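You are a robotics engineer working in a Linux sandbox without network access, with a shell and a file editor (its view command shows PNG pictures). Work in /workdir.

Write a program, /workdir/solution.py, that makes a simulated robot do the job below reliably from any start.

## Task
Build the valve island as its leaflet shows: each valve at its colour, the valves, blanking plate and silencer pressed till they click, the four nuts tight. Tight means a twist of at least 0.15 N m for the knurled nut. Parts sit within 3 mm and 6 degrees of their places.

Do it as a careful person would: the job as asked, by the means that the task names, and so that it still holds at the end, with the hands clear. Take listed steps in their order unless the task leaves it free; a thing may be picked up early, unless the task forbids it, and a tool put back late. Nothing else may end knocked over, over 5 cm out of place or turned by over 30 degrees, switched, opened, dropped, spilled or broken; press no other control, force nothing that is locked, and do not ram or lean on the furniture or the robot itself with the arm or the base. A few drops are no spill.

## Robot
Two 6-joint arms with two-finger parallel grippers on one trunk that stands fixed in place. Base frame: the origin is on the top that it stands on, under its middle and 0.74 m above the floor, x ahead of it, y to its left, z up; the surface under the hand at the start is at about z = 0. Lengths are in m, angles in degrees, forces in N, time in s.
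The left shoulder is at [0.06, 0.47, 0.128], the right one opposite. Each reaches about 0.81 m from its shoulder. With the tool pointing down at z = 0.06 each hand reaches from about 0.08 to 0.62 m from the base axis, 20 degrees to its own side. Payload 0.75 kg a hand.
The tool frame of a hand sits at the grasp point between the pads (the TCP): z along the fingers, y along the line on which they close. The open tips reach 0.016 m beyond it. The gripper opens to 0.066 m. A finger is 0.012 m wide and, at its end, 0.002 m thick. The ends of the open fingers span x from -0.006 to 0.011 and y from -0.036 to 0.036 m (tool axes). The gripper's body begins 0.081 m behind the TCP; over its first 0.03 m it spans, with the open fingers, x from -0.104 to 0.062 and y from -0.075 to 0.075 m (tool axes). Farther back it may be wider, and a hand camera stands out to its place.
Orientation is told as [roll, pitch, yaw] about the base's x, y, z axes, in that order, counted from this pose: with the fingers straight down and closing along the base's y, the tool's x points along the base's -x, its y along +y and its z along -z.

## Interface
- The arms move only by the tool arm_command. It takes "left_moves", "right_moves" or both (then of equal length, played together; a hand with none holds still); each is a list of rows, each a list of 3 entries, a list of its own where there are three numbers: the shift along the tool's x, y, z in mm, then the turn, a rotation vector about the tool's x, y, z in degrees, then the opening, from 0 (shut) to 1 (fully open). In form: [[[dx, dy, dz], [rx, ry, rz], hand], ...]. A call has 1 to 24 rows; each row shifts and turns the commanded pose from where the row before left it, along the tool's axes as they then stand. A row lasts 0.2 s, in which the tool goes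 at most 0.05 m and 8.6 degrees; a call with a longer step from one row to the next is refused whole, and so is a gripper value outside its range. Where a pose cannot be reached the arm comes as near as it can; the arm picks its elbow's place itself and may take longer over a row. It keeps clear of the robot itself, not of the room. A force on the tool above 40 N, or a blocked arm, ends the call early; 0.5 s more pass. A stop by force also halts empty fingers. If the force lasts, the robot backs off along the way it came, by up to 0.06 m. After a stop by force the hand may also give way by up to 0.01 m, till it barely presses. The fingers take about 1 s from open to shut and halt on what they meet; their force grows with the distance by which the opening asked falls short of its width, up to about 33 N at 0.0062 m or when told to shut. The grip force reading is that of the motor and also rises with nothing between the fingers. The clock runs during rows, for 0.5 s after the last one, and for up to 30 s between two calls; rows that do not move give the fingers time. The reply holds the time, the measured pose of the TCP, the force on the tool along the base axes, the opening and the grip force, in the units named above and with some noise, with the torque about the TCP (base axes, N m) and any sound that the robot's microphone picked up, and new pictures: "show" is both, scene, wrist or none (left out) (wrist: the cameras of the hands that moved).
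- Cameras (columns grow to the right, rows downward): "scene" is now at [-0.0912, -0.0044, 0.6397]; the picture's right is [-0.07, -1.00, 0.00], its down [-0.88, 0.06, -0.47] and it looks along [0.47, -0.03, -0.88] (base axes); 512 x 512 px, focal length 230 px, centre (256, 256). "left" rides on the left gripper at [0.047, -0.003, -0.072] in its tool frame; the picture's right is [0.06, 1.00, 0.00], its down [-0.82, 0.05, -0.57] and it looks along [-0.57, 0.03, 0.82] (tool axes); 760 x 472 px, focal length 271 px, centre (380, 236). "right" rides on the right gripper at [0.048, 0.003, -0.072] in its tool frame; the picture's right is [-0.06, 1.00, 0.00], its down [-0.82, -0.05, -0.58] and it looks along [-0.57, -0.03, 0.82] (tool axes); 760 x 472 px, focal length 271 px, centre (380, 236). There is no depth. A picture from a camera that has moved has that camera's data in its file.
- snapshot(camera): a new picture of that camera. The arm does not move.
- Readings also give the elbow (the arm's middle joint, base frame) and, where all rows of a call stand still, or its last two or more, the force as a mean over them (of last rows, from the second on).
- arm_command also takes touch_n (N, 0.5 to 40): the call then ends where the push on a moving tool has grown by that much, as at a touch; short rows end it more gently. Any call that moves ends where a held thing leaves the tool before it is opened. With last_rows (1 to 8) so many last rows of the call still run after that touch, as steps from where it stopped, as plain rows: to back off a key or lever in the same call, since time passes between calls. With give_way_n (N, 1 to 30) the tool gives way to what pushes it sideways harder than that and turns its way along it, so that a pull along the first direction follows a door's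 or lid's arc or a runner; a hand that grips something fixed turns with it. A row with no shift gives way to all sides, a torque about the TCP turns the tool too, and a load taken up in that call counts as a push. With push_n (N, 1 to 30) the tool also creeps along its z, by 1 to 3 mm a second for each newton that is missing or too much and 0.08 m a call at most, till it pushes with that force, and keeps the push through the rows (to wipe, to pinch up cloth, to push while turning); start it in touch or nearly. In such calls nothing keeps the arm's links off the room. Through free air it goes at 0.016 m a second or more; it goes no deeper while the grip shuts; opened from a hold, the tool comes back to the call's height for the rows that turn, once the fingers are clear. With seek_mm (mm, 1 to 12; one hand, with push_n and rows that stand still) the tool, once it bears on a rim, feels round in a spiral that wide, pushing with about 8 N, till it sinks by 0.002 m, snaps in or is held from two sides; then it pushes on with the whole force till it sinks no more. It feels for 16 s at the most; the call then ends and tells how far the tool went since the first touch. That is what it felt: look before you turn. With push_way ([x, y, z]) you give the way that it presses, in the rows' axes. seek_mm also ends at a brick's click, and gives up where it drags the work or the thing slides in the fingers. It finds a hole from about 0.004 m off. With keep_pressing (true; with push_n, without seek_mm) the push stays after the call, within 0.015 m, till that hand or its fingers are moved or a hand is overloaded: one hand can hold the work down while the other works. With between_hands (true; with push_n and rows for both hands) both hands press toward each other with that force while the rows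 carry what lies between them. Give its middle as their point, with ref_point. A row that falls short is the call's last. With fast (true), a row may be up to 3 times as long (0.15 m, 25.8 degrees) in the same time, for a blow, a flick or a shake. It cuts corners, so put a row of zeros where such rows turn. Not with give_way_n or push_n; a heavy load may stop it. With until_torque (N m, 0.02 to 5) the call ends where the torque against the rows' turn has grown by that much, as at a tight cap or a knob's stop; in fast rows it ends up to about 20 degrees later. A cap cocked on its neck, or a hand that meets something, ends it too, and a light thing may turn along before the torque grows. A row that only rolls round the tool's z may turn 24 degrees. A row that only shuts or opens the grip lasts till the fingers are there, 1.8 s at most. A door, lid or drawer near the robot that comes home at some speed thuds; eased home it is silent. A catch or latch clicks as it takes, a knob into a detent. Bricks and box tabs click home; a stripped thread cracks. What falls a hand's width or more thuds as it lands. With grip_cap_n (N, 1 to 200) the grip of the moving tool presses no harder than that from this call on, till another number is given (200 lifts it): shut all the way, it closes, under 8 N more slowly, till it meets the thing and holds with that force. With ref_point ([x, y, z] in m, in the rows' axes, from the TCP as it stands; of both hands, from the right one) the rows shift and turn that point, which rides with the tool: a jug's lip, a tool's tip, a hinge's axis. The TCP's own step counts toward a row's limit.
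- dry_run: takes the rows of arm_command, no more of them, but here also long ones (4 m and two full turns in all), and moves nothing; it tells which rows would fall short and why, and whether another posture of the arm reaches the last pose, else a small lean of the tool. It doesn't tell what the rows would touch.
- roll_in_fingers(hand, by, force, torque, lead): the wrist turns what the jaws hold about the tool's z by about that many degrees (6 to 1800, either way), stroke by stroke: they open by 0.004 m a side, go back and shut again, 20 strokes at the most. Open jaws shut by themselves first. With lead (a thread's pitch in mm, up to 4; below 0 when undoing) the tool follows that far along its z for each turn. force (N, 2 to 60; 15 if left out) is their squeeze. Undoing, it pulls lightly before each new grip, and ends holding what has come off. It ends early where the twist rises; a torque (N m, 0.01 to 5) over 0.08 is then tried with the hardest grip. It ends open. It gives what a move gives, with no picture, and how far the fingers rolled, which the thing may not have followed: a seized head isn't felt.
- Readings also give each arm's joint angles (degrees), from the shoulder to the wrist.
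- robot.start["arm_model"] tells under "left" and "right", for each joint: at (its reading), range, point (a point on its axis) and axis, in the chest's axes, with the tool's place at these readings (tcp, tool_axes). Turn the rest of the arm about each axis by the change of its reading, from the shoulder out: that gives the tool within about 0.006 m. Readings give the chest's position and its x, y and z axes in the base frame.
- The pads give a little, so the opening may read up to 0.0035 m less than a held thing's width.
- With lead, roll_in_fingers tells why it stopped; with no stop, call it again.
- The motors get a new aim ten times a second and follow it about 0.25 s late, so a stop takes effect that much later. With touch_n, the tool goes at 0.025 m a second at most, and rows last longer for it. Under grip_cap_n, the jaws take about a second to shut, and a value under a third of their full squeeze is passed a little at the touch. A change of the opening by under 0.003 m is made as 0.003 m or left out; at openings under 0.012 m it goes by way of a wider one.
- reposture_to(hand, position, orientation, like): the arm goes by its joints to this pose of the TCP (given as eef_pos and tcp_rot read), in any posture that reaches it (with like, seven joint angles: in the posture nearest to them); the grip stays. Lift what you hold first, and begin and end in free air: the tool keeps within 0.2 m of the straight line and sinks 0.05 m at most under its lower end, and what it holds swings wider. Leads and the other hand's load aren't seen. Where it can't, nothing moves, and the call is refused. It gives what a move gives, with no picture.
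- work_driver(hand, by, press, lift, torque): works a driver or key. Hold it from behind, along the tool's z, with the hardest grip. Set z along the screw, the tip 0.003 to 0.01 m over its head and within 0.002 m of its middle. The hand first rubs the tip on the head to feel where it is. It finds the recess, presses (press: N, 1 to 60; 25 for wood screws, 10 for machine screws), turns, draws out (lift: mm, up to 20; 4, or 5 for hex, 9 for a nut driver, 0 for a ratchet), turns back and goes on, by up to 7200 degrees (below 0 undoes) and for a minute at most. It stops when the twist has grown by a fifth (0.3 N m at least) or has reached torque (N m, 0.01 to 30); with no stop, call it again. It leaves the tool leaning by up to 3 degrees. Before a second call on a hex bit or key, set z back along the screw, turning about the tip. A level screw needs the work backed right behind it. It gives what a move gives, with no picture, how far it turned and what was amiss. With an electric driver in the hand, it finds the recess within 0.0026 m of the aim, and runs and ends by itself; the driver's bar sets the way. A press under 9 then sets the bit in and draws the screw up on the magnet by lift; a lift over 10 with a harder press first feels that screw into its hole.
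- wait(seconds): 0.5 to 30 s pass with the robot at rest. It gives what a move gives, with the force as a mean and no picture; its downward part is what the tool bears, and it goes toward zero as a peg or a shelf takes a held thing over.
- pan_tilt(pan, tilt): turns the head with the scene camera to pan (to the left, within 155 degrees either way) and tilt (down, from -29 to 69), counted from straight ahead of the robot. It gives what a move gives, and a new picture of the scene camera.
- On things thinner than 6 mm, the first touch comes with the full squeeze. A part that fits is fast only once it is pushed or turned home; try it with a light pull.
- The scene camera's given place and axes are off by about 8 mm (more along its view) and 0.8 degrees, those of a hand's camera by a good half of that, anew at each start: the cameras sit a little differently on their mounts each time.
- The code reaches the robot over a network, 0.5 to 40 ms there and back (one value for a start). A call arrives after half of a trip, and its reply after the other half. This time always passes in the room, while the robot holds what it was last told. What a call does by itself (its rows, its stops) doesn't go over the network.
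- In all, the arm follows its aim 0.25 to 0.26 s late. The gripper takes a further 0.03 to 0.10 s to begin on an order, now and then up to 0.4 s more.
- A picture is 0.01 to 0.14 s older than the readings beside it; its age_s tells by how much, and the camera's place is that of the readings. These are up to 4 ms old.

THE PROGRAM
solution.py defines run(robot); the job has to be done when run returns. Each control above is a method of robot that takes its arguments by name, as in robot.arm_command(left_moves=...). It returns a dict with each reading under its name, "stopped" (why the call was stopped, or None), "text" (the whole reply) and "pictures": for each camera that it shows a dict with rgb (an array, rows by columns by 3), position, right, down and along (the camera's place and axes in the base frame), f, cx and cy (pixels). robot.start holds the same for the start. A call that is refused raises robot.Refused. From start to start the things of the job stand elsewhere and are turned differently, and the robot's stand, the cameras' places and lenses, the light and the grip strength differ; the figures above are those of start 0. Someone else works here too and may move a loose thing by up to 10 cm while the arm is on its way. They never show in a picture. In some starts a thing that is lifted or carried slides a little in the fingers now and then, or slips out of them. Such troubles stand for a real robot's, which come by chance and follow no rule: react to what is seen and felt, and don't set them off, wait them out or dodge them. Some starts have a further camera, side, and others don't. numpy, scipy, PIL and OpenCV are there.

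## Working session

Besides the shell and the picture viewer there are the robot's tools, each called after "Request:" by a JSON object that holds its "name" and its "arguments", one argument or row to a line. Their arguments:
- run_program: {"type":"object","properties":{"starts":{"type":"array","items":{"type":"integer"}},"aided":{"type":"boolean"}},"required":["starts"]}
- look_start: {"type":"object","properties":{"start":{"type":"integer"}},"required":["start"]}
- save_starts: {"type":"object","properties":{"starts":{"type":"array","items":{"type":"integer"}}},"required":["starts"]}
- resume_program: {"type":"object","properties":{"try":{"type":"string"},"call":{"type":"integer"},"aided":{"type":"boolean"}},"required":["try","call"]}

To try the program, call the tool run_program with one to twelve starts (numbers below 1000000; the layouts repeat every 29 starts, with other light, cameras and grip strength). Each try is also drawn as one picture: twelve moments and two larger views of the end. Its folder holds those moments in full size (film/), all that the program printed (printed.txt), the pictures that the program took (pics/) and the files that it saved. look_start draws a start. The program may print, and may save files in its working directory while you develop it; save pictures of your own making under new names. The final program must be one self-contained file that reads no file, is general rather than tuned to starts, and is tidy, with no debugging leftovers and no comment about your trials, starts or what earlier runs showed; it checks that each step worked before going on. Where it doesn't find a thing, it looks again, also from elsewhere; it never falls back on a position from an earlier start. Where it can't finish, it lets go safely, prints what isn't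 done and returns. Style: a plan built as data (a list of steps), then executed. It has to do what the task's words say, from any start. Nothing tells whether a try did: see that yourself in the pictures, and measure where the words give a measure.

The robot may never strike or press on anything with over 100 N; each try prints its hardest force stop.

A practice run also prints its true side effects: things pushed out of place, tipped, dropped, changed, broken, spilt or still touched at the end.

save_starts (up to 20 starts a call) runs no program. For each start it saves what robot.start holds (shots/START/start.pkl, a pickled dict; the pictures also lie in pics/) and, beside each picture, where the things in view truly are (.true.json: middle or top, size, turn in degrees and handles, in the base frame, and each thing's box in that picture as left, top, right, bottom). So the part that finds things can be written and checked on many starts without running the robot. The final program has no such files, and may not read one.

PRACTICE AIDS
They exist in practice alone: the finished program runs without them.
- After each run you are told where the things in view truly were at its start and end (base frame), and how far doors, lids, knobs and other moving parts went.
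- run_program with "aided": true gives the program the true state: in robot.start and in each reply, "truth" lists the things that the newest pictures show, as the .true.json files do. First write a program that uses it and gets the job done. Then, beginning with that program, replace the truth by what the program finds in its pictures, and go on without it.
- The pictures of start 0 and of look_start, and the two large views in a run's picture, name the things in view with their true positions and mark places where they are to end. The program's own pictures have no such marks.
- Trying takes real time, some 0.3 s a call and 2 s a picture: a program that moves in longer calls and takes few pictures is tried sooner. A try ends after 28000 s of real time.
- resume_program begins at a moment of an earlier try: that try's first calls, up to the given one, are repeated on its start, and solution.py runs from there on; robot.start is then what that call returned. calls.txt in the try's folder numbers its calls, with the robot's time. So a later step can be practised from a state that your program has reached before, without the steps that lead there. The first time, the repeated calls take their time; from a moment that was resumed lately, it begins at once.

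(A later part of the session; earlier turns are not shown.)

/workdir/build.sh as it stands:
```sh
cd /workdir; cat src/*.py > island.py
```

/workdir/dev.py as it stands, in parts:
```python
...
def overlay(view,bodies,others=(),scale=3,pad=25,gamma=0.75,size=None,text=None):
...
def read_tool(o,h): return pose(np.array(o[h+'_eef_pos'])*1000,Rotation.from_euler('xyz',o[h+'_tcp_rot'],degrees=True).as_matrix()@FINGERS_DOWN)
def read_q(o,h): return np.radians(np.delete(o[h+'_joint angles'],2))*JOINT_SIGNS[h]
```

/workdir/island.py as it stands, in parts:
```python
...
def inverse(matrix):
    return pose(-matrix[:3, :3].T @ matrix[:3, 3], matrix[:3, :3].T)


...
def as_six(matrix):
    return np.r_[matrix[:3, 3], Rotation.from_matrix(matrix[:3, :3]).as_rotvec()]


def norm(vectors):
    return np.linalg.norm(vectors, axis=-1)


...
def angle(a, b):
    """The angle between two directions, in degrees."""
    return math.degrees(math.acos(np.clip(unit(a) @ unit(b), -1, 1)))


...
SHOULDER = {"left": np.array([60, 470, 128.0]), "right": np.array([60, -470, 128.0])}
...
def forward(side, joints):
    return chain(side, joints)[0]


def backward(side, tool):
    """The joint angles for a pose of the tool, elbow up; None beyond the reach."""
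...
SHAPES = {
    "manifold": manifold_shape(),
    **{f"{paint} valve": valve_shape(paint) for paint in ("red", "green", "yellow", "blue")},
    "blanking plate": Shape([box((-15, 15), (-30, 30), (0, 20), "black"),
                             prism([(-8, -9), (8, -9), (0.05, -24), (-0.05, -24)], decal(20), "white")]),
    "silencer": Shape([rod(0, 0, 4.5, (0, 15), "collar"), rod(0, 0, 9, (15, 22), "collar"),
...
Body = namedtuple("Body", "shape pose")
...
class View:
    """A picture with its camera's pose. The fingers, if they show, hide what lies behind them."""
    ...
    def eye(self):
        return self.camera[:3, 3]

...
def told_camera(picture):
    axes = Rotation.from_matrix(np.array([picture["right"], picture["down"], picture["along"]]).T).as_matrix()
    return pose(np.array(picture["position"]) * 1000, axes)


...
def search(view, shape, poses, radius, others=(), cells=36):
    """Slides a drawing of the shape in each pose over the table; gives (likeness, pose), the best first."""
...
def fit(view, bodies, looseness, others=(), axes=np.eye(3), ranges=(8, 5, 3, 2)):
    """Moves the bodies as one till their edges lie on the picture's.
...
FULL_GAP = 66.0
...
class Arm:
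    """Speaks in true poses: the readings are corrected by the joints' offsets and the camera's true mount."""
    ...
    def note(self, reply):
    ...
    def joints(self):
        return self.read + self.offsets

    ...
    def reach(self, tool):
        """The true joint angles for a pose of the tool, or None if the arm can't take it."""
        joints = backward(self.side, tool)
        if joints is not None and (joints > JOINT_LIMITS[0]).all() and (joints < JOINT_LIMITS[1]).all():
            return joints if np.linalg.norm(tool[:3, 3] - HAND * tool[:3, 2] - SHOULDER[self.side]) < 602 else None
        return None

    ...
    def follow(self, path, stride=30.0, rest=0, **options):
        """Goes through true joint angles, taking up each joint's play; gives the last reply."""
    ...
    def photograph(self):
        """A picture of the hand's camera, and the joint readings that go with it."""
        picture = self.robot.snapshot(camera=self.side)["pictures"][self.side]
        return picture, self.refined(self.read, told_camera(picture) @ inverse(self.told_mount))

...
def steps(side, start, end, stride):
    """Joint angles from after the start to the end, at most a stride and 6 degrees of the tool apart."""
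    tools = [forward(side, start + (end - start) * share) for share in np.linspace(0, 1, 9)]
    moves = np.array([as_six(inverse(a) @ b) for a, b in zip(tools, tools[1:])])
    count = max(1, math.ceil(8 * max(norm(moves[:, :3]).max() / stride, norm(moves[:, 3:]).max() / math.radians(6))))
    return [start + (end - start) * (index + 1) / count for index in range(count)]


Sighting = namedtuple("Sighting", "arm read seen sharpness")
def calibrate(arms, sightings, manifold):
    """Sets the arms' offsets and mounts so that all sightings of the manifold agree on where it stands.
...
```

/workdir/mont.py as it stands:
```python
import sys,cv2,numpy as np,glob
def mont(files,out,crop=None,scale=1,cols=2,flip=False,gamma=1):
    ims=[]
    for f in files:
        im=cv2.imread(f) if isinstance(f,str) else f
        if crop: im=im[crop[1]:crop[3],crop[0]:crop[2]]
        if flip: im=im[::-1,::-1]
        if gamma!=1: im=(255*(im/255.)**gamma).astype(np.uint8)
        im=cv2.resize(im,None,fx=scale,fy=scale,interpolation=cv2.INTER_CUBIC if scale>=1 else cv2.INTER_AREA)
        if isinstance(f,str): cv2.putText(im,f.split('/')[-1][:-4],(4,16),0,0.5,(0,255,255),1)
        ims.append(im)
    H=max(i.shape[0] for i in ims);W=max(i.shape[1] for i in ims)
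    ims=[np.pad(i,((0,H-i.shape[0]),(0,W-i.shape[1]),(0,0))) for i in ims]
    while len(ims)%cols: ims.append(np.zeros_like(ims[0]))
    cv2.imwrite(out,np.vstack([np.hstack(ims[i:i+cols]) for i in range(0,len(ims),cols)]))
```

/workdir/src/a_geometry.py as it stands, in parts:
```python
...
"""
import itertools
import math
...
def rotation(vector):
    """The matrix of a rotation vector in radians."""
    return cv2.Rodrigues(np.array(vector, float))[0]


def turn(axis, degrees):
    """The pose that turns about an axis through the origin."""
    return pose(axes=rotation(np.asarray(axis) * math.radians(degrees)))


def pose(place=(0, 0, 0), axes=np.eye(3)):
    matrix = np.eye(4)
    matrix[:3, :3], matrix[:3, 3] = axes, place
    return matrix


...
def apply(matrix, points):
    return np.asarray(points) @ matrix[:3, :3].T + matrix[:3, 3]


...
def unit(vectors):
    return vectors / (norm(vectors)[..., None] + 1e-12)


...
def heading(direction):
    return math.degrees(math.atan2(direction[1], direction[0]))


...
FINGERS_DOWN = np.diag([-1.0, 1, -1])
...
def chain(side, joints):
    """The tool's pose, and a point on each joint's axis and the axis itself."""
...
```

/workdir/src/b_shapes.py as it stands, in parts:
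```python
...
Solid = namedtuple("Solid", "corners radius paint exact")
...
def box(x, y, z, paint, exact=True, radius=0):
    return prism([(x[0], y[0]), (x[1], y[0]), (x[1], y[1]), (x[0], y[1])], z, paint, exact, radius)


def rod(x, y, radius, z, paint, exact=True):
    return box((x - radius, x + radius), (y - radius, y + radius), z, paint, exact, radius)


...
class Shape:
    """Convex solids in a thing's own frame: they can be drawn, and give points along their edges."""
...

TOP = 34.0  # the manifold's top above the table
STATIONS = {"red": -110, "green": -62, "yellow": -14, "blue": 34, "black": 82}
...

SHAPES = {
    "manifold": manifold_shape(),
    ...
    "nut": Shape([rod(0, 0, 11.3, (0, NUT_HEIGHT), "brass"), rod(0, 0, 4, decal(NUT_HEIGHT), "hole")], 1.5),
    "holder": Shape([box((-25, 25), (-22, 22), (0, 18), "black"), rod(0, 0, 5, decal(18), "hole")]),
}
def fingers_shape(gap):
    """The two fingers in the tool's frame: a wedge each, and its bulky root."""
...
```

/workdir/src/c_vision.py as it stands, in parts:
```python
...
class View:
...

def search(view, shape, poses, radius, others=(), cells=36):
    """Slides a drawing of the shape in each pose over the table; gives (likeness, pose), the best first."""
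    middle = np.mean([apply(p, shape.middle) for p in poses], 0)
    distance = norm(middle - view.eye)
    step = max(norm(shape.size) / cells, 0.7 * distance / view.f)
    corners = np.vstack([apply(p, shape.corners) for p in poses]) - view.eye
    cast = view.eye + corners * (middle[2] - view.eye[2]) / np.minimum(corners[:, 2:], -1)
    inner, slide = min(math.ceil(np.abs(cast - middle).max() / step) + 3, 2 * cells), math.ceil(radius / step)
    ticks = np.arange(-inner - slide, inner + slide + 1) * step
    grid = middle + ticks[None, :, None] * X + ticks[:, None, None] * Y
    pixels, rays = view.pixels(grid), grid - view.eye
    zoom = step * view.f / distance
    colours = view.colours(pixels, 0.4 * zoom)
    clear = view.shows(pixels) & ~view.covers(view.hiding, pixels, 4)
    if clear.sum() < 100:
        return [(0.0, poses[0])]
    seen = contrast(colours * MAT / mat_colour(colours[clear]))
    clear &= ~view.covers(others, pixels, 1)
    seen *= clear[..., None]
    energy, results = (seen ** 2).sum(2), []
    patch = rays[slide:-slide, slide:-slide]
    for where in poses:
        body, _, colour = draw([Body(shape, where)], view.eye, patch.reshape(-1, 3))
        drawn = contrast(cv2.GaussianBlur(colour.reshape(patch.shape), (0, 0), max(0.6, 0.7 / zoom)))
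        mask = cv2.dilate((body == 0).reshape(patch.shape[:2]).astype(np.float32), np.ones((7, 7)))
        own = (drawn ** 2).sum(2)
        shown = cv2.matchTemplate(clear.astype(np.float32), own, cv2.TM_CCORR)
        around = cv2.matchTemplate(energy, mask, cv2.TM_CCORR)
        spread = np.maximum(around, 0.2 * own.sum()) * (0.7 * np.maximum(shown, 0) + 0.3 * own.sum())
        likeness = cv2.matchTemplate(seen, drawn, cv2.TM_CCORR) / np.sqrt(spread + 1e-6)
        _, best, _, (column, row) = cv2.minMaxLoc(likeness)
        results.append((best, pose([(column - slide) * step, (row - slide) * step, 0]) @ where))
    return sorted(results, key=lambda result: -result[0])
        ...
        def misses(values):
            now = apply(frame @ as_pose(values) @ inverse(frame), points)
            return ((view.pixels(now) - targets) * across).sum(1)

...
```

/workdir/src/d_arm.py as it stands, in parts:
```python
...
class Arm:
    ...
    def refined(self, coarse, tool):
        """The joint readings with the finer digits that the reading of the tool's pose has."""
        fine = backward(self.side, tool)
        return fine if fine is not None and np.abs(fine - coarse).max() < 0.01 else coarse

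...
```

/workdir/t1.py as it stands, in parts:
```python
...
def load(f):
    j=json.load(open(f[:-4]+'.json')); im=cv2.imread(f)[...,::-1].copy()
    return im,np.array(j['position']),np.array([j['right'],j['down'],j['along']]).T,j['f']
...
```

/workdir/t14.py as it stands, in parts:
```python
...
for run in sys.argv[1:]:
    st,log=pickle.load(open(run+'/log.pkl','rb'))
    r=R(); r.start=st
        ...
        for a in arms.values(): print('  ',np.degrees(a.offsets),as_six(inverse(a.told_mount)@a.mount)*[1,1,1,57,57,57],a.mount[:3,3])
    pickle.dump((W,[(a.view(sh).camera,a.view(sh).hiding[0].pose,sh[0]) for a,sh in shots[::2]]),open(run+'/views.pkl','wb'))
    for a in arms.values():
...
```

```bash
cd /workdir && cat > t16.py <<'E'
from dev import *
class R: pass
run=sys.argv[1]
st,log=pickle.load(open(run+'/log.pkl','rb'))
r=R(); r.start=st
arms={h:Arm(r,h) for h in SHOULDER}; S=SHAPES['manifold']
W,V=pickle.load(open(run+'/views.pkl','rb'))
for h,a in arms.items():
    ss=[]
    for c,t,pic in V:
        if norm(told_camera(pic)[:3,3]-c[:3,3])>60: continue
        q=backward(h,told_camera(pic)@inverse(a.told_mount))
        if (h=='left')!=(V.index((c,t,pic))<18 if False else [id(x[2]) for x in V].index(id(pic))<18) ^ (log[[i for i,l in enumerate(log) if l[0]=='snapshot' and l[1]['camera']!='scene'][0]][1]['camera']=='right'): continue
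        v=View(pic,c,Body(fingers_shape(66),t)); f=fit(v,[Body(S,W)],[3,3,3,1,1,1],ranges=(5,3,2,2))
        ss.append(Sighting(a,q,inverse(v.camera)@f.pose,f.sharpness))
    W1,e=calibrate([a],ss,W)
    print(h,V[0][2]['f'])
    for s,m in zip(ss,e):
        c=forward(h,s.read+a.offsets)@a.mount; d=as_six(inverse(c@s.seen)@W1)
        print('%.1f'%m,d*[1,1,1,57,57,57],'sd',np.sqrt(np.diag(np.linalg.inv(s.sharpness)))*[1,1,1,57,57,57],'dist %d'%norm(s.seen[:3,3]),np.degrees(s.read).round())
E
python t16.py runs/006_start17
```

```text
left 270.8
1.6 [ 0.12  0.35 -0.32  0.56 -0.03  0.02] sd [0.2  0.21 0.3  0.34 0.13 0.06] dist 217 [-66.  19.  85.   8.  71.   7.]
0.9 [-0.04  0.33 -0.24  0.16 -0.03 -0.  ] sd [0.18 0.36 0.49 0.38 0.2  0.13] dist 251 [-74.  21.  74.  16.  79. -16.]
1.5 [ 0.24 -0.54  0.44 -0.04 -0.38 -0.11] sd [0.61 0.94 1.33 0.49 0.4  0.26] dist 282 [ -79.   33.   49.   23.  109. -122.]
1.8 [-0.36 -0.47 -0.7  -0.22  0.13 -0.17] sd [0.26 0.31 0.65 0.52 0.27 0.1 ] dist 202 [ -55.   34.   59.   -9.   98. -133.]
1.1 [ 0.04 -0.32 -0.31 -0.18 -0.08 -0.  ] sd [0.23 0.4  0.59 0.77 0.28 0.08] dist 276 [-64.  38.  37.   0. 104.  24.]
2.1 [-0.44  0.28  0.5   0.02  0.21 -0.13] sd [0.21 0.26 0.26 0.36 0.12 0.08] dist 261 [-43.   9. 100. -26.  66.  83.]
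1.7 [-0.06  0.38  0.02  0.36 -0.03  0.1 ] sd [0.09 0.2  0.2  0.31 0.11 0.06] dist 248 [-69.  40.  41.  11. 105. -85.]
1.1 [ 0.24 -0.28 -0.11 -0.22 -0.07 -0.05] sd [0.22 0.48 0.53 0.89 0.25 0.08] dist 320 [-59.  29.  46.  -3. 105.   3.]
1.6 [ 0.11  0.45 -0.14  0.35  0.    0.02] sd [0.16 0.18 0.3  0.3  0.15 0.06] dist 233 [-68.  25.  70.   9.  86.   9.]
1.5 [-0.1   0.08  0.07  0.28  0.23  0.08] sd [0.21 0.3  0.38 0.44 0.23 0.12] dist 247 [-57.   6. 101.  -5.  63. -17.]
1.7 [-0.23  0.24 -0.13  0.31  0.15  0.09] sd [0.18 0.32 0.33 0.28 0.14 0.11] dist 270 [-74.  -2. 111.  23.  57. -36.]
1.5 [ 0.04 -0.44 -0.05 -0.26 -0.07 -0.  ] sd [0.13 0.21 0.26 0.4  0.14 0.06] dist 198 [-67.  33.  64.   8.  87.  28.]
1.0 [ 0.1  -0.4  -0.22 -0.46 -0.04 -0.03] sd [0.23 0.41 0.87 0.66 0.4  0.11] dist 244 [ -49.   28.   64.  -13.   97. -103.]
2.5 [ 0.24  0.39 -0.13  0.79  0.04 -0.04] sd [0.22 0.18 0.32 0.34 0.15 0.06] dist 260 [-48.  17.  82. -19.  78.  17.]
1.8 [-0.38  0.17  0.03  0.05  0.2   0.04] sd [0.14 0.25 0.19 0.49 0.12 0.06] dist 248 [-65.  -1. 112.   9.  45.  62.]
0.7 [ 0.11 -0.13  0.01 -0.24 -0.14 -0.04] sd [0.21 0.45 0.74 0.85 0.4  0.1 ] dist 246 [ -54.   15.   83.   -9.   79. -116.]
2.2 [ 0.3   0.17  0.32  0.4  -0.27 -0.11] sd [0.16 0.34 0.49 0.29 0.22 0.1 ] dist 233 [-73.  33.  58.  18. 101. -51.]
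1.1 [ 0.08  0.2   0.3   0.32 -0.09 -0.05] sd [0.11 0.29 0.36 0.5  0.2  0.06] dist 230 [-62.  33.  58.   3.  99. -35.]
right 270.8
1.0 [-0.02  0.2  -0.07  0.39  0.06  0.01] sd [0.12 0.25 0.28 0.36 0.15 0.06] dist 304 [60. 11. 79.  4. 78. 61.]
2.1 [ 0.11  0.22 -0.04  0.54  0.07 -0.02] sd [0.1  0.2  0.2  0.25 0.12 0.06] dist 258 [66. 15. 81. -2. 70. 71.]
1.1 [-0.15 -0.06 -0.   -0.35  0.11  0.05] sd [0.14 0.29 0.43 0.55 0.24 0.08] dist 217 [ 57.  23.  76.   9.  75. 137.]
1.1 [ 0.24  0.14  0.41  0.06 -0.11  0.01] sd [0.28 0.38 0.68 0.62 0.29 0.11] dist 243 [61. 37. 45. 11. 87. 13.]
1.6 [ 0.41 -0.27  1.05  0.03 -0.22 -0.04] sd [0.37 0.53 0.96 0.5  0.37 0.15] dist 233 [ 77.  32.  60. -18.  76. -29.]
1.6 [ 0.08 -0.26  0.58  0.03 -0.13 -0.  ] sd [0.19 0.28 0.38 0.34 0.16 0.1 ] dist 187 [67. 31. 67. -1. 70.  2.]
0.8 [-0.03 -0.04 -0.21 -0.11 -0.05 -0.05] sd [0.23 0.3  0.33 0.58 0.15 0.06] dist 287 [  54.   -1.  103.   21.   50. -108.]
1.5 [-0.52 -0.3  -0.63 -0.15  0.09 -0.02] sd [0.35 0.31 0.45 0.56 0.16 0.08] dist 268 [ 50.   9.  92.  25.  63. -86.]
2.2 [-0.07 -0.59 -0.27 -0.7   0.04  0.03] sd [0.08 0.21 0.13 0.41 0.09 0.04] dist 189 [  68.   31.   68.  -12.   81. -120.]
1.0 [-0.05  0.12  0.19 -0.04 -0.01  0.07] sd [0.08 0.12 0.12 0.22 0.07 0.05] dist 215 [  60.   25.   72.    4.   80. -125.]
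1.1 [-0.11  0.38 -0.27  0.23  0.04 -0.02] sd [0.17 0.35 0.47 0.57 0.36 0.13] dist 286 [ 58.  -1. 102.   7.  57. 131.]
2.2 [ 0.27  0.18 -0.42  0.41  0.05 -0.04] sd [0.1  0.23 0.23 0.25 0.14 0.08] dist 278 [ 75.  24.  65. -13.  78.  92.]
1.4 [-0.24  0.24  0.14  0.05  0.07  0.01] sd [0.09 0.23 0.23 0.42 0.14 0.05] dist 211 [56. 41. 48. 22. 86. 63.]
2.0 [ 0.01  0.15 -0.13  0.4   0.09 -0.03] sd [0.11 0.26 0.27 0.19 0.16 0.1 ] dist 255 [ 78.  18.  81. -20.  62.  92.]
2.3 [-0.34  0.69 -0.7   0.69  0.08 -0.05] sd [0.22 0.25 0.37 0.42 0.16 0.07] dist 245 [ 65.  23.  72.  -6.  83. -14.]
0.4 [-0.12 -0.1  -0.21 -0.11  0.06 -0.  ] sd [0.37 0.34 0.72 0.64 0.27 0.11] dist 243 [ 60.  31.  54.  11.  83. -23.]
0.7 [ 0.12 -0.02 -0.1   0.15  0.01 -0.05] sd [0.38 0.49 0.96 0.65 0.37 0.12] dist 293 [ 73.  19.  68. -11.  79. -56.]
0.7 [ 0.24 -0.16  0.18 -0.22 -0.06  0.03] sd [0.31 0.42 0.71 0.78 0.29 0.09] dist 289 [59. 35. 40. 10. 98. -6.]
```

```bash
cd /workdir && sed -i 's/np.abs(fine - coarse).max() < 0.01 else/np.abs(fine - coarse).max() < 0.1 else/' src/d_arm.py && sh build.sh; python t14.py runs/006_start13 runs/006_start17 runs/006_start25 | grep -v '^   \[' | grep -v only; python - <<'E'
import sys; sys.path.insert(0,'/workdir')
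from dev import *
st,log=pickle.load(open('/workdir/runs/006_start17/log.pkl','rb'))
for h in SHOULDER:
    d=np.array([np.degrees(backward(h,read_tool(o,h))-read_q(o,h)) for n,k,o in log if n=='arm_command']); print(h,d.mean(0),d.std(0),abs(d).max(0))
E
```

```text
runs/006_start13 16 18 q [0.17 0.73 0.92] miss [2.6  3.43 4.49] W [-2.67  5.75  0.15] 0.9s
runs/006_start13 72 72 q [0.88 0.9  0.95] miss [2.3  3.51 4.63] W [-2.88  4.97  0.24] 2.8s
  alone [2.4  3.44 4.2 ] [ 3.13 -7.83 -1.08] [ 0.09  0.1  -0.08 -1.97  0.39 -1.22] [ 47.4   -1.65 -70.32]
  alone [2.13 3.64 4.59] [ 2.27 11.22 -0.7 ] [ 0.08  0.28 -0.35 -2.23 -1.68  0.58] [ 48.51   5.67 -72.41]
runs/006_start17 14 18 q [0.15 0.3  0.94] miss [1.78 2.81 9.21] W [-2.36 -2.81  1.09] 0.6s
runs/006_start17 72 72 q [0.9  0.92 0.96] miss [1.76 2.79 5.8 ] W [-2.78 -2.91  1.01] 2.8s
  alone [1.36 2.44 3.86] [-6.37  3.71  1.29] [-0.05  0.19 -0.16  3.01  1.02 -0.45] [ 42.67  -3.39 -72.13]
  alone [1.33 2.35 5.92] [ 4.44  8.99 -0.12] [ 0.08 -0.11  0.36 -2.12 -1.59  0.56] [ 42.28   0.1  -70.36]
runs/006_start25 17 18 q [0.33 0.85 0.95] miss [ 2.28  4.24 11.14] W [-4.72 -1.34  0.68] 0.8s
runs/006_start25 72 72 q [0.85 0.91 0.97] miss [2.39 3.39 4.96] W [-5.94 -1.81  0.72] 2.9s
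  alone [2.1  3.13 3.75] [11.1   9.71 -1.27] [ 0.12 -0.09 -0.27 -4.84  1.02 -1.96] [ 53.65  -3.21 -75.59]
  alone [2.23 3.45 4.64] [-4.48 -3.1   0.59] [ 0.03  0.34 -0.71  1.57 -1.83 -1.13] [ 58.23   1.16 -76.34]
left [-0.02 -0.01 -0.06  0.02  0.02 -0.04] [0.04 0.04 0.05 0.04 0.05 0.04] [0.11 0.13 0.23 0.1  0.16 0.13]
right [ 0.02 -0.02 -0.04 -0.    0.01  0.06] [0.05 0.07 0.11 0.05 0.08 0.06] [0.09 0.29 0.66 0.13 0.36 0.17]
```

```bash
cd /workdir && cat > src/e_room.py <<'E'
# ---------------------------------------------------------------- keeping clear of things

FIXTURES = Shape([box((-125, 10), (-28, 28), (0, 700), "black"), rod(-20, 0, 50, (0, 25), "grey"),
                  *(box((-150, 160), (y - 100, y + 100), (0, 60), "black") for y in (-470, 470)),
                  *(rod(60, y, 75, (0, 170), "black") for y in (-470, 470)),
                  box((630, 800), (-800, 800), (0, 90), "grey"), box((730, 800), (-800, 800), (0, 800), "white")])


@functools.cache
def hand_balls(gap):
    """Rows of x, y, z and radius in the tool's frame that cover the hand."""
    rows = [(x, y, -100, 22) for x in (-15, 15) for y in (-56, -28, 0, 28, 56)]
    rows += [(47, 0, -80, 18), (-80, 0, -108, 30), (-50, 0, -110, 20)]
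    rows += [(0, 0, z, 48) for z in (-145, -180, -215)]
    for s in (-1, 1):
        rows += [(x, s * (gap / 2 + 14), z, 16) for x in (-15, 15) for z in (-50, -70)]
        for z in (15.5, 9, 1, -8, -18, -28, -38):
            up = (15.7 - z) / 55
            rows += [(x, s * (gap / 2 + y), z, 0) for x in np.linspace(-3 - 17.5 * up, 7.5 + 11.5 * up, 3)
                     for y in (4 * up, 2 + 19 * up)]
    return np.array(rows)


def arm_balls(side, joints, gap, held=None):
    """The same in the base frame, with the forearm and with a body that rides in the tool's frame."""
    tool, points, _ = chain(side, joints)
    own = hand_balls(round(gap))
    if held:
        own = np.vstack([own, np.c_[apply(held.pose, held.shape.corners), np.zeros(len(held.shape.corners))]])
    forearm = np.c_[np.linspace(points[2], points[3], 6), np.full(6, 42)]
    return np.vstack([np.c_[apply(tool, own[:, :3]), own[:, 3]], forearm])


def clearance(balls, bodies, table=0.0):
    """The least distance from the balls to the bodies and to the table, which counts as that much lower."""
    centres, radii = balls[:, :3], balls[:, 3]
    least = (centres[:, 2] - radii).min() + table
    for shape, where in bodies:
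        local = (centres - where[:3, 3]) @ where[:3, :3]
        near = norm(np.maximum(np.abs(local - shape.middle) - shape.size / 2, 0)) - radii < least
        if near.any():
            least = min(least, (shape.clearance(local[near]) - radii[near]).min())
    return least


def route(arm, goal, bodies, held=None, margin=20.0):
    """Joint angles to pass through on the way to the goal, the way as low and short as is clear; else None."""
    def room(path):
        return clearance(np.vstack([arm_balls(arm.side, joints, arm.opening, held) for joints in path]), bodies)

    def leg_is_clear(a, b):
        path = steps(arm.side, a, b, 12.0)
        ends = min(room([a]), room([b]))
        return room(path) >= min(margin, 0.8 * ends, ends - 1)

    def raised(joints, height):
        tool = forward(arm.side, joints)
        lifted = arm.reach(pose(Z * height) @ tool)
        tipped = joints - np.eye(6)[1] * height / max(norm(tool[:3, 3] - SHOULDER[arm.side]), 250)
        return tipped if lifted is None or np.abs(lifted - joints).max() > 1 else lifted

    def drawn_in(joints, height):
        out = rotation(Z * joints[0])
        inner = backward(arm.side, pose(SHOULDER[arm.side] + out @ [280, 0, height - 128], out @ FINGERS_DOWN))
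        return np.r_[inner[:5], joints[5]]

    start = arm.joints
    ways = [[]] + [[raised(start, height), raised(goal, height)] for height in (40, 80, 130)]
    ways += [[raised(start, height), drawn_in(start, level), drawn_in(goal, level), raised(goal, height)]
             for level in (200, 290) for height in (50, 0, 110)]
    for way in ways:
        path = [start, *way, goal]
        if all(room([joints]) >= min(margin, room([start]), room([goal])) for joints in way) \
                and all(leg_is_clear(a, b) for a, b in zip(path, path[1:])):
            return path[1:]
    return None


def tool_axes(yaw, lean=0.0, toward=0.0):
    """Fingers down and turned by yaw, then leant so that they point toward that heading."""
    return (turn(Z, toward) @ turn(Y, -lean) @ turn(Z, yaw - toward))[:3, :3] @ FINGERS_DOWN


def viewing(point, axes, distance):
    """The pose of the tool whose camera sees the point from that far, ahead of the fingers."""
    return pose(point - axes @ (np.array([47, 0, -72]) + distance * unit(np.array([-0.2, 0, 1]))), axes)


E
sed -i 's/^import itertools/import functools\nimport itertools/' src/a_geometry.py
python - <<'E'
s=open('/workdir/src/b_shapes.py').read()
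s=s.replace('''    "holder": Shape(''','''    "leaflet": Shape([Solid(apply(turn(X, -27), box((-210, 210), (0, 2), (0, 297), "white").corners), 0, "white", True)],
                     8.0),
    "holder": Shape(''')
open('/workdir/src/b_shapes.py','w').write(s)
E
sh build.sh
cat > t17.py <<'E'
from dev import *
ims=[]
for run in ('13','17','25'):
    st,log=pickle.load(open(f'runs/006_start{run}/log.pkl','rb'))
    pic=[o for n,k,o in log if 'scene' in (o.get('pictures') or {})][0]['pictures']['scene']
    v=View(pic,told_camera(pic)); S=SHAPES['manifold']; t=time.time()
    r=search(v,S,[pose([270,-40,0])@turn(Z,a) for a in range(0,360,10)],260,[Body(FIXTURES,np.eye(4))],cells=40); t1=time.time()-t
    print([(round(s,2),round(heading(p[:3,0]))) for s,p in r[:5]],t1)
    y=heading(r[0][1][:3,0])
    r=search(v,S,[r[0][1]@turn(Z,a+b) for a in range(-8,9,2) for b in (0,180)],25,cells=100)
    print([(round(s,2),round(heading(p[:3,0]))) for s,p in r[:5]],time.time()-t)
    f=fit(v,[Body(S,r[0][1])],[8,8,.1,.1,.1,3],ranges=(3,2,2)); print(f.quality,f.pose[:3,3],heading(f.pose[:3,0]),[(x['centre'],x['yaw']) for x in st['truth'] if 'manif' in x['name'] or 'leaf' in x['name']])
    ims.append(overlay(v,[Body(S,f.pose)],size=(400,400)))
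    L=SHAPES['leaflet']; foot=Shape([Solid(apply(turn(X,-27),box((-210,210),(0,2),(0,70),'white').corners),0,'white',True)],8.0)
    r=search(v,foot,[pose([500,-70,0])@turn(Z,a) for a in range(-120,-59,3)],200,[Body(S,f.pose)],cells=70)
    print([(round(s,2),round(heading(p[:3,0]))) for s,p in r[:5]],r[0][1][:3,3],apply(r[0][1],[0,97,0]),time.time()-t)
    ims.append(overlay(v,[Body(L,r[0][1])],size=(400,400)))
mont(ims,'v/a.png',cols=6,scale=0.65)
E
python t17.py
```

```text
[(0.9, -90), (0.87, 90), (0.8, -80), (0.78, 100), (0.78, -100)] 0.43910980224609375
[(0.91, -88), (0.89, -90), (0.88, -86), (0.86, -92), (0.84, -84)] 1.642714262008667
0.9585253456221198 [ 340.52 -115.28    0.  ] -88.3870307251888 [([0.341, -0.094, 0.025], -89.0), ([0.636, -0.131, 0.133], -84.0)]
[(0.85, -99), (0.85, -102), (0.85, -96), (0.84, -93), (0.84, -90)] [ 700.86 -130.87    0.  ] [ 796.66 -146.04    0.  ] 1.878054141998291
[(0.9, -90), (0.85, 90), (0.81, -80), (0.78, 100), (0.76, -100)] 0.43959832191467285
[(0.92, -86), (0.92, -88), (0.89, -90), (0.89, -84), (0.86, -92)] 1.570054531097412
0.868421052631579 [308.61  -1.66   0.  ] -87.15978412132469 [([0.289, 0.018, 0.025], -87.0), ([0.588, -0.03, 0.133], -87.0)]
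[(0.85, -102), (0.84, -99), (0.84, -105), (0.84, -96), (0.84, -90)] [670.43 -82.17   0.  ] [ 765.31 -102.34    0.  ] 1.797790765762329
[(0.92, 170), (0.87, -10), (0.77, 180), (0.76, 160), (0.76, -20)] 0.42046451568603516
[(0.92, 170), (0.89, 172), (0.88, 168), (0.83, 174), (0.82, 166)] 1.4952166080474854
0.9543973941368078 [246.52  -3.36   0.  ] 170.06563950541167 [([0.247, 0.003, 0.025], 170.0), ([0.58, -0.028, 0.133], -82.0)]
[(0.84, -93), (0.84, -96), (0.84, -90), (0.83, -99), (0.83, -87)] [646.08 -63.91   0.  ] [742.95 -68.99   0.  ] 1.7348270416259766
```

View /workdir/v/a.png

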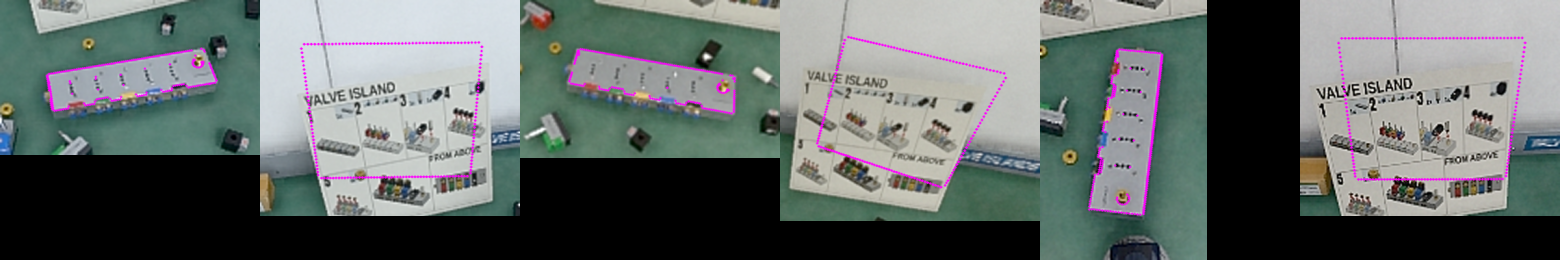

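```bash
cd /workdir && python - <<'E'
s=open('/workdir/src/c_vision.py').read()
s=s.replace("def search(view, shape, poses, radius, others=(), cells=36):","def search(view, shape, poses, radius, others=(), cells=36, rim=3):")
s=s.replace("/ step) + 3, 2 * cells)","/ step) + rim, 2 * cells)").replace("np.ones((7, 7)))","np.ones((2 * rim + 1,) * 2))")
open('/workdir/src/c_vision.py','w').write(s)
s=open('/workdir/src/b_shapes.py').read()
a=s.index('    "leaflet": Shape('); b=s.index('    "holder": Shape(')
s=s[:a]+'    "leaflet": leaflet_shape(297), "leaflet\'s foot": leaflet_shape(70),\n'+s[b:]
s=s.replace('''SHAPES = {''','''def leaflet_shape(length):
    """The leaning sheet, as strips so that the boxes round them follow it."""
    strips = [box((-210, 210), (0, 2), (low, min(low + 35, length)), "white") for low in range(0, length, 35)]
    return Shape([strip._replace(corners=apply(turn(X, -27), strip.corners)) for strip in strips], 8.0)


SHAPES = {''')
open('/workdir/src/b_shapes.py','w').write(s)
E
cat > src/f_cell.py <<'E'
# ---------------------------------------------------------------- the cell: what is where

class Trouble(Exception):
    """A step went otherwise than meant; it is looked at again and repeated."""


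class Thing:
    def __init__(self, kind, where):
        self.kind, self.pose = kind, where

    @property
    def body(self):
        return Body(SHAPES[self.kind], self.pose)


def level(where):
    """The pose flat on the table that is nearest to this one."""
    return pose(where[:3, 3] * [1, 1, 0]) @ turn(Z, heading(where[:3, 0]))


class Cell:
    """The two arms, and what is known of the things on the table."""

    def __init__(self, robot):
        self.robot = robot
        self.arms = [Arm(robot, side) for side in SHOULDER]
        self.manifold = None
        self.leaflet = pose([400, -50, 0]) @ turn(Z, -90)
        self.mounted, self.loose = [], []
        self.held = None
        self.head_error = np.eye(4)

    def island(self, where=None):
        """The manifold and the parts on it."""
        where = self.manifold if where is None else where
        if where is None:
            return []
        return [Body(SHAPES["manifold"], where)] + [Body(SHAPES[t.kind], where @ t.pose) for t in self.mounted]

    def surroundings(self):
        return [Body(FIXTURES, np.eye(4)), Body(SHAPES["leaflet"], self.leaflet)]

    def bodies(self, but=None):
        return self.surroundings() + self.island() + [t.body for t in self.loose if t is not but]

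    def go(self, arm, joints, margin=20.0):
        """Moves through free air, with the other arm parked."""
        for other in self.arms:
            if other is not arm:
                self.park(other)
        self.travel(arm, joints, margin)

    def travel(self, arm, joints, margin=20.0):
        path = route(arm, joints, self.bodies(), self.held and self.held.body, margin)
        if path is None:
            raise Trouble("no clear way")
        stopped = arm.follow(path, rest=1)["stopped"]
        if stopped:
            raise Trouble(f"the {arm.side} arm was stopped: {stopped}")

    def park(self, arm):
        home = arm.reach(pose(SHOULDER[arm.side] + [230, 0, 140], FINGERS_DOWN))
        if np.abs(arm.joints - home).max() > 0.15:
            self.travel(arm, home)

    def overview(self):
        """A picture of the head's camera with both arms out of the way."""
        for arm in self.arms:
            self.park(arm)
        picture = self.robot.snapshot(camera="scene")["pictures"]["scene"]
        return View(picture, self.head_error @ told_camera(picture))

    def find_manifold(self, view):
        shape = SHAPES["manifold"]
        poses = [pose([270, -40, 0]) @ turn(Z, yaw) for yaw in range(0, 360, 10)]
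        rough = search(view, shape, poses, 280, self.surroundings()[:1], cells=40)[0][1]
        poses = [rough @ turn(Z, yaw + flip) for yaw in (-5, 0, 5) for flip in (0, 180)]
        likeness, where = search(view, shape, poses, 25, cells=100)[0]
        if likeness < 0.6:
            raise Trouble("the manifold is not in sight")
        self.manifold = level(fit(view, [Body(shape, where)], [8, 8, 0.1, 0.1, 0.1, 3], ranges=(3, 2, 2)).pose)

    def find_leaflet(self, view):
        poses = [pose([430, -60, 0]) @ turn(Z, yaw) for yaw in range(-120, -59, 3)]
        self.leaflet = search(view, SHAPES["leaflet's foot"], poses, 190, self.island(), cells=70, rim=6)[0][1]

    def sight_manifold(self, view, yaws, radius):
        """The manifold as it seems to stand in a picture whose camera's pose is only roughly known."""
        shape = SHAPES["manifold"]
        fits = []
        for _, where in search(view, shape, [self.manifold @ turn(Z, yaw) for yaw in yaws], radius, cells=80)[:3]:
            fits.append(fit(view, [Body(shape, where)], [15, 15, 15, 5, 5, 5], ranges=(14, 10, 7, 5, 3, 2)))
            if fits[-1].quality > 0.8:
                break
        return max(fits, key=lambda result: result.quality)

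    def gauge_postures(self, arm, count):
        """Postures as unlike each other as can be, from which the arm's camera sees the manifold."""
        random, bodies, postures = np.random.default_rng(1), self.bodies(), []
        for _ in range(1500):
            point = apply(self.manifold, [random.uniform(-110, 110), 0, TOP])
            axes = tool_axes(random.uniform(0, 360), random.uniform(0, 35), random.uniform(0, 360))
            tool = viewing(point, axes, random.uniform(205, 260))
            joints = arm.reach(tool)
            if joints is not None and tool[2, 3] > 140 and clearance(arm_balls(arm.side, joints, FULL_GAP), bodies) > 55:
                postures.append(joints)
            if len(postures) == 120:
                break
        chosen = sorted(postures, key=lambda joints: norm(joints - arm.joints))[:1]
        while postures and len(chosen) < count:
            chosen.append(max(postures, key=lambda q: norm((q - np.array(chosen)) * [1, 1, 1, 1.5, 1.5, 0.5]).min()))
        return chosen[:1] + sorted(chosen[1:], key=lambda joints: joints[5])

    def measure_arms(self):
        """Finds each arm's joint offsets and camera mount from pictures of the manifold."""
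        sightings = []
        for arm in self.arms:
            own = []
            for joints in self.gauge_postures(arm, 10):
                try:
                    self.go(arm, joints, 45)
                except Trouble:
                    continue
                shot = arm.photograph()
                view = arm.view(shot)
                yaws = [yaw + flip for yaw in range(-12, 13, 4) for flip in (0, 180)[:1 if own or sightings else 2]]
                seen = self.sight_manifold(view, yaws if len(own) < 2 else (-3, 0, 3), 55)
                log("gauge", arm.side, np.degrees(joints).round(), round(seen.quality, 2), seen.count)
                if seen.quality > 0.75 and seen.count > 100:
                    if angle(seen.pose[:3, 0], self.manifold[:3, 0]) > 90:
                        self.manifold = self.manifold @ turn(Z, 180)
                    own.append(Sighting(arm, shot[1], inverse(view.camera) @ seen.pose, seen.sharpness))
                    self.manifold, _ = calibrate(self.arms, sightings + own, self.manifold)
            if len(own) < 6:
                raise Trouble(f"the {arm.side} camera saw too little of the manifold")
            sightings += own
        self.manifold, misses = calibrate(self.arms, sightings, self.manifold)
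        log("misses", misses.round(1), [(np.degrees(a.offsets).round(2), a.mount[:3, 3].round(1)) for a in self.arms])
        if np.percentile(misses, 80) > 6:
            raise Trouble("the pictures of the manifold don't agree")


E
cat > src/z_log.py <<'E'
def log(*values):
    with open("out.txt", "a") as file:
        print(*values, file=file)
E
sh build.sh
cat >> dev.py <<'E'
def truth_of(o): return o.get('truth') or []
def dump(cell,name='state.pkl'):
    r=cell.robot; cell.robot=None
    for a in cell.arms: a.robot=None
    pickle.dump(cell,open(name,'wb')); cell.robot=r
    for a in cell.arms: a.robot=r
def load(robot,name):
    cell=pickle.load(open(name,'rb')); cell.robot=robot
    for a in cell.arms: a.robot=robot; a.note(robot.start)
    return cell
E
cat > solution.py <<'E'
import sys; sys.path.insert(0,'/workdir')
from dev import *
def run(robot):
    t=time.process_time()
    c=Cell(robot); v=c.overview(); c.find_manifold(v); c.find_leaflet(v)
    T=truth_of(robot.snapshot(camera='scene'))
    log('manifold',c.manifold[:3,3],heading(c.manifold[:3,0]),'leaflet',apply(c.leaflet,[0,97,0]),heading(c.leaflet[:3,0]),[(x['centre'],x['yaw']) for x in T if 'manif' in x['name'] or 'leaf' in x['name']])
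    c.measure_arms(); log('manifold',c.manifold[:3,3],heading(c.manifold[:3,0]),time.process_time()-t)
    c.loose=[Thing('red valve',pose(np.array(x['centre'])*[1000,1000,0])) for x in T if x['size'][0]<0.1]
    c.park(c.arms[1]); dump(c); pickle.dump(T,open('truth.pkl','wb'))
    rnd=np.random.default_rng(0); seen=set(); out=[]
    for arm in c.arms:
      for x in T:
        p=np.array(x['centre'])*1000; key=(x['name'].split()[-1],x['tilt']>45)
        if x['size'][0]>0.1 or key in seen or not 280<norm((p-SHOULDER[arm.side])[:2])<480 or p[0]>430: continue
        seen.add(key); P=[]
        for k in range(600):
            tool=viewing(p,tool_axes(rnd.uniform(0,360),rnd.uniform(0,60),rnd.uniform(0,360)),rnd.uniform(125,160)); q=arm.reach(tool)
            if q is not None and clearance(arm_balls(arm.side,q,66),c.bodies())>15: P.append((q,tool[:3,2]))
        ch=[min(P,key=lambda a:a[1][2])]
        for k in range(5): ch.append(max(P,key=lambda a:min(norm(a[1]-b[1]) for b in ch)))
        for q,_ in ch:
            try: c.go(arm,q)
            except Trouble as e: log('trouble',e); continue
            sh=arm.photograph(); v=arm.view(sh); out.append((x,v.camera,v.hiding[0].pose,sh[0]))
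    pickle.dump(out,open('close.pkl','wb'))
    arm=c.arms[1]
    for k in range(8):
        g=pose([rnd.uniform(150,330),rnd.uniform(-250,-50),150],tool_axes(rnd.uniform(20,100)))
        if arm.reach(g) is None: continue
        c.go(arm,arm.reach(g)); e=[as_six(inverse(g)@arm.tool)]
        for i in range(3): arm.follow([arm.reach(g)],rest=1); e.append(as_six(inverse(g)@arm.tool))
        for dz in (15,5,2):
            g=pose(-Z*dz)@g; arm.follow([arm.reach(g)],rest=1); e.append(as_six(inverse(g)@arm.tool))
        log('settle',np.degrees(arm.joints).round()); log(np.array(e)*[1,1,1,57,57,57])
E
```

```text
(no output)
```

Request:
{"name": "run_program", "arguments": {
  "starts": [0,23],
  "aided": true
}}

```text
start 0: the program ran to its end; ended at 528 s after 220 calls; force stops 0; side effects: none; picture: runs/008_start0/film.png
truly, at the start (base frame, m): valve manifold middle [0.229, -0.027, 0.025], turned -172.0 degrees; solenoid coil middle [0.213, -0.478, 0.014], turned 73.0 degrees; solenoid coil middle [0.3, -0.512, 0.014], turned -150.0 degrees; solenoid coil middle [0.256, -0.204, 0.014], turned 29.0 degrees; solenoid coil middle [0.2, -0.353, 0.014], turned -40.0 degrees; red valve middle [0.131, 0.273, 0.015], turned 29.0 degrees; knurled nut middle [0.392, 0.125, 0.007], turned -115.0 degrees; green valve middle [0.24, 0.111, 0.015], turned 142.0 degrees; knurled nut middle [0.573, 0.143, 0.007], turned -13.0 degrees; yellow valve middle [0.24, 0.356, 0.015], turned -88.0 degrees; knurled nut middle [0.388, 0.264, 0.007], turned 11.0 degrees; blue valve middle [0.324, 0.168, 0.036], turned -129.0 degrees; knurled nut middle [0.433, 0.224, 0.007], turned 160.0 degrees; silencer middle [0.448, -0.433, 0.009], turned -82.0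 degrees; blanking plate middle [0.32, -0.338, 0.01], turned 14.0 degrees; valve island leaflet middle [0.601, -0.124, 0.133], turned -104.0 degrees
truly, at the end (base frame, m): valve manifold middle [0.229, -0.027, 0.025], turned -172.0 degrees; solenoid coil middle [0.213, -0.478, 0.014], turned 73.0 degrees; solenoid coil middle [0.3, -0.512, 0.014], turned -150.0 degrees; solenoid coil middle [0.256, -0.204, 0.014], turned 29.0 degrees; solenoid coil middle [0.2, -0.353, 0.014], turned -40.0 degrees; red valve middle [0.131, 0.273, 0.015], turned 29.0 degrees; knurled nut middle [0.392, 0.125, 0.007], turned -115.0 degrees; green valve middle [0.24, 0.111, 0.015], turned 142.0 degrees; knurled nut middle [0.573, 0.143, 0.007], turned -13.0 degrees; yellow valve middle [0.24, 0.356, 0.015], turned -88.0 degrees; knurled nut middle [0.388, 0.264, 0.007], turned 11.0 degrees; blue valve middle [0.324, 0.168, 0.036], turned -129.0 degrees; knurled nut middle [0.433, 0.224, 0.007], turned 160.0 degrees; blanking plate middle [0.32, -0.338, 0.01], turned 14.0 degrees; silencer holder middle [0.38, -0.405, 0.009], turned -90.0 degrees; valve island leaflet middle [0.601, -0.124, 0.133], turned -104.0 degrees

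start 23: the program crashed; ended at 113 s after 51 calls; force stops 0; side effects: none; picture: runs/008_start23/film.png
truly, at the start (base frame, m): valve manifold middle [0.204, -0.091, 0.025], turned -103.0 degrees; solenoid coil middle [0.393, -0.16, 0.014], turned 45.0 degrees; solenoid coil middle [0.29, -0.352, 0.014], turned -27.0 degrees; solenoid coil middle [0.333, -0.277, 0.014], turned 70.0 degrees; solenoid coil middle [0.054, -0.176, 0.014], turned 89.0 degrees; red valve middle [0.295, 0.29, 0.036], turned -83.0 degrees; knurled nut middle [0.344, 0.137, 0.007], turned -50.0 degrees; green valve middle [0.338, 0.044, 0.036], turned -105.0 degrees; knurled nut middle [0.377, 0.194, 0.007], turned 81.0 degrees; yellow valve middle [0.087, 0.231, 0.015], turned 129.0 degrees; knurled nut middle [0.497, 0.267, 0.007], turned 114.0 degrees; blue valve middle [0.197, 0.258, 0.015], turned -166.0 degrees; knurled nut middle [0.296, 0.403, 0.007], turned 147.0 degrees; silencer middle [0.417, -0.486, 0.009], turned 167.0 degrees; blanking plate middle [0.462, -0.318, 0.01], turned -22.0 degrees; valve island leaflet middle [0.627, -0.026, 0.133], turned -87.0 degrees
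truly, at the end (base frame, m): valve manifold middle [0.204, -0.091, 0.025], turned -103.0 degrees; solenoid coil middle [0.393, -0.16, 0.014], turned 45.0 degrees; solenoid coil middle [0.29, -0.352, 0.014], turned -27.0 degrees; solenoid coil middle [0.333, -0.277, 0.014], turned 70.0 degrees; solenoid coil middle [0.054, -0.176, 0.014], turned 89.0 degrees; red valve middle [0.295, 0.29, 0.036], turned -83.0 degrees; knurled nut middle [0.344, 0.137, 0.007], turned -50.0 degrees; green valve middle [0.338, 0.044, 0.036], turned -105.0 degrees; knurled nut middle [0.377, 0.194, 0.007], turned 81.0 degrees; yellow valve middle [0.087, 0.231, 0.015], turned 129.0 degrees; knurled nut middle [0.497, 0.267, 0.007], turned 114.0 degrees; blue valve middle [0.197, 0.258, 0.015], turned -166.0 degrees; knurled nut middle [0.296, 0.403, 0.007], turned 147.0 degrees; silencer middle [0.417, -0.486, 0.009], turned 167.0 degrees; blanking plate middle [0.462, -0.318, 0.01], turned -22.0 degrees
Traceback (most recent call last):
  File "solution.py", line 8, in run
    c.measure_arms(); log('manifold',c.manifold[:3,3],heading(c.manifold[:3,0]),time.process_time()-t)
    ~~~~~~~~~~~~~~^^
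  File "/workdir/island.py", line 886, in measure_arms
    raise Trouble("the pictures of the manifold don't agree")
island.Trouble: the pictures of the manifold don't agree
```

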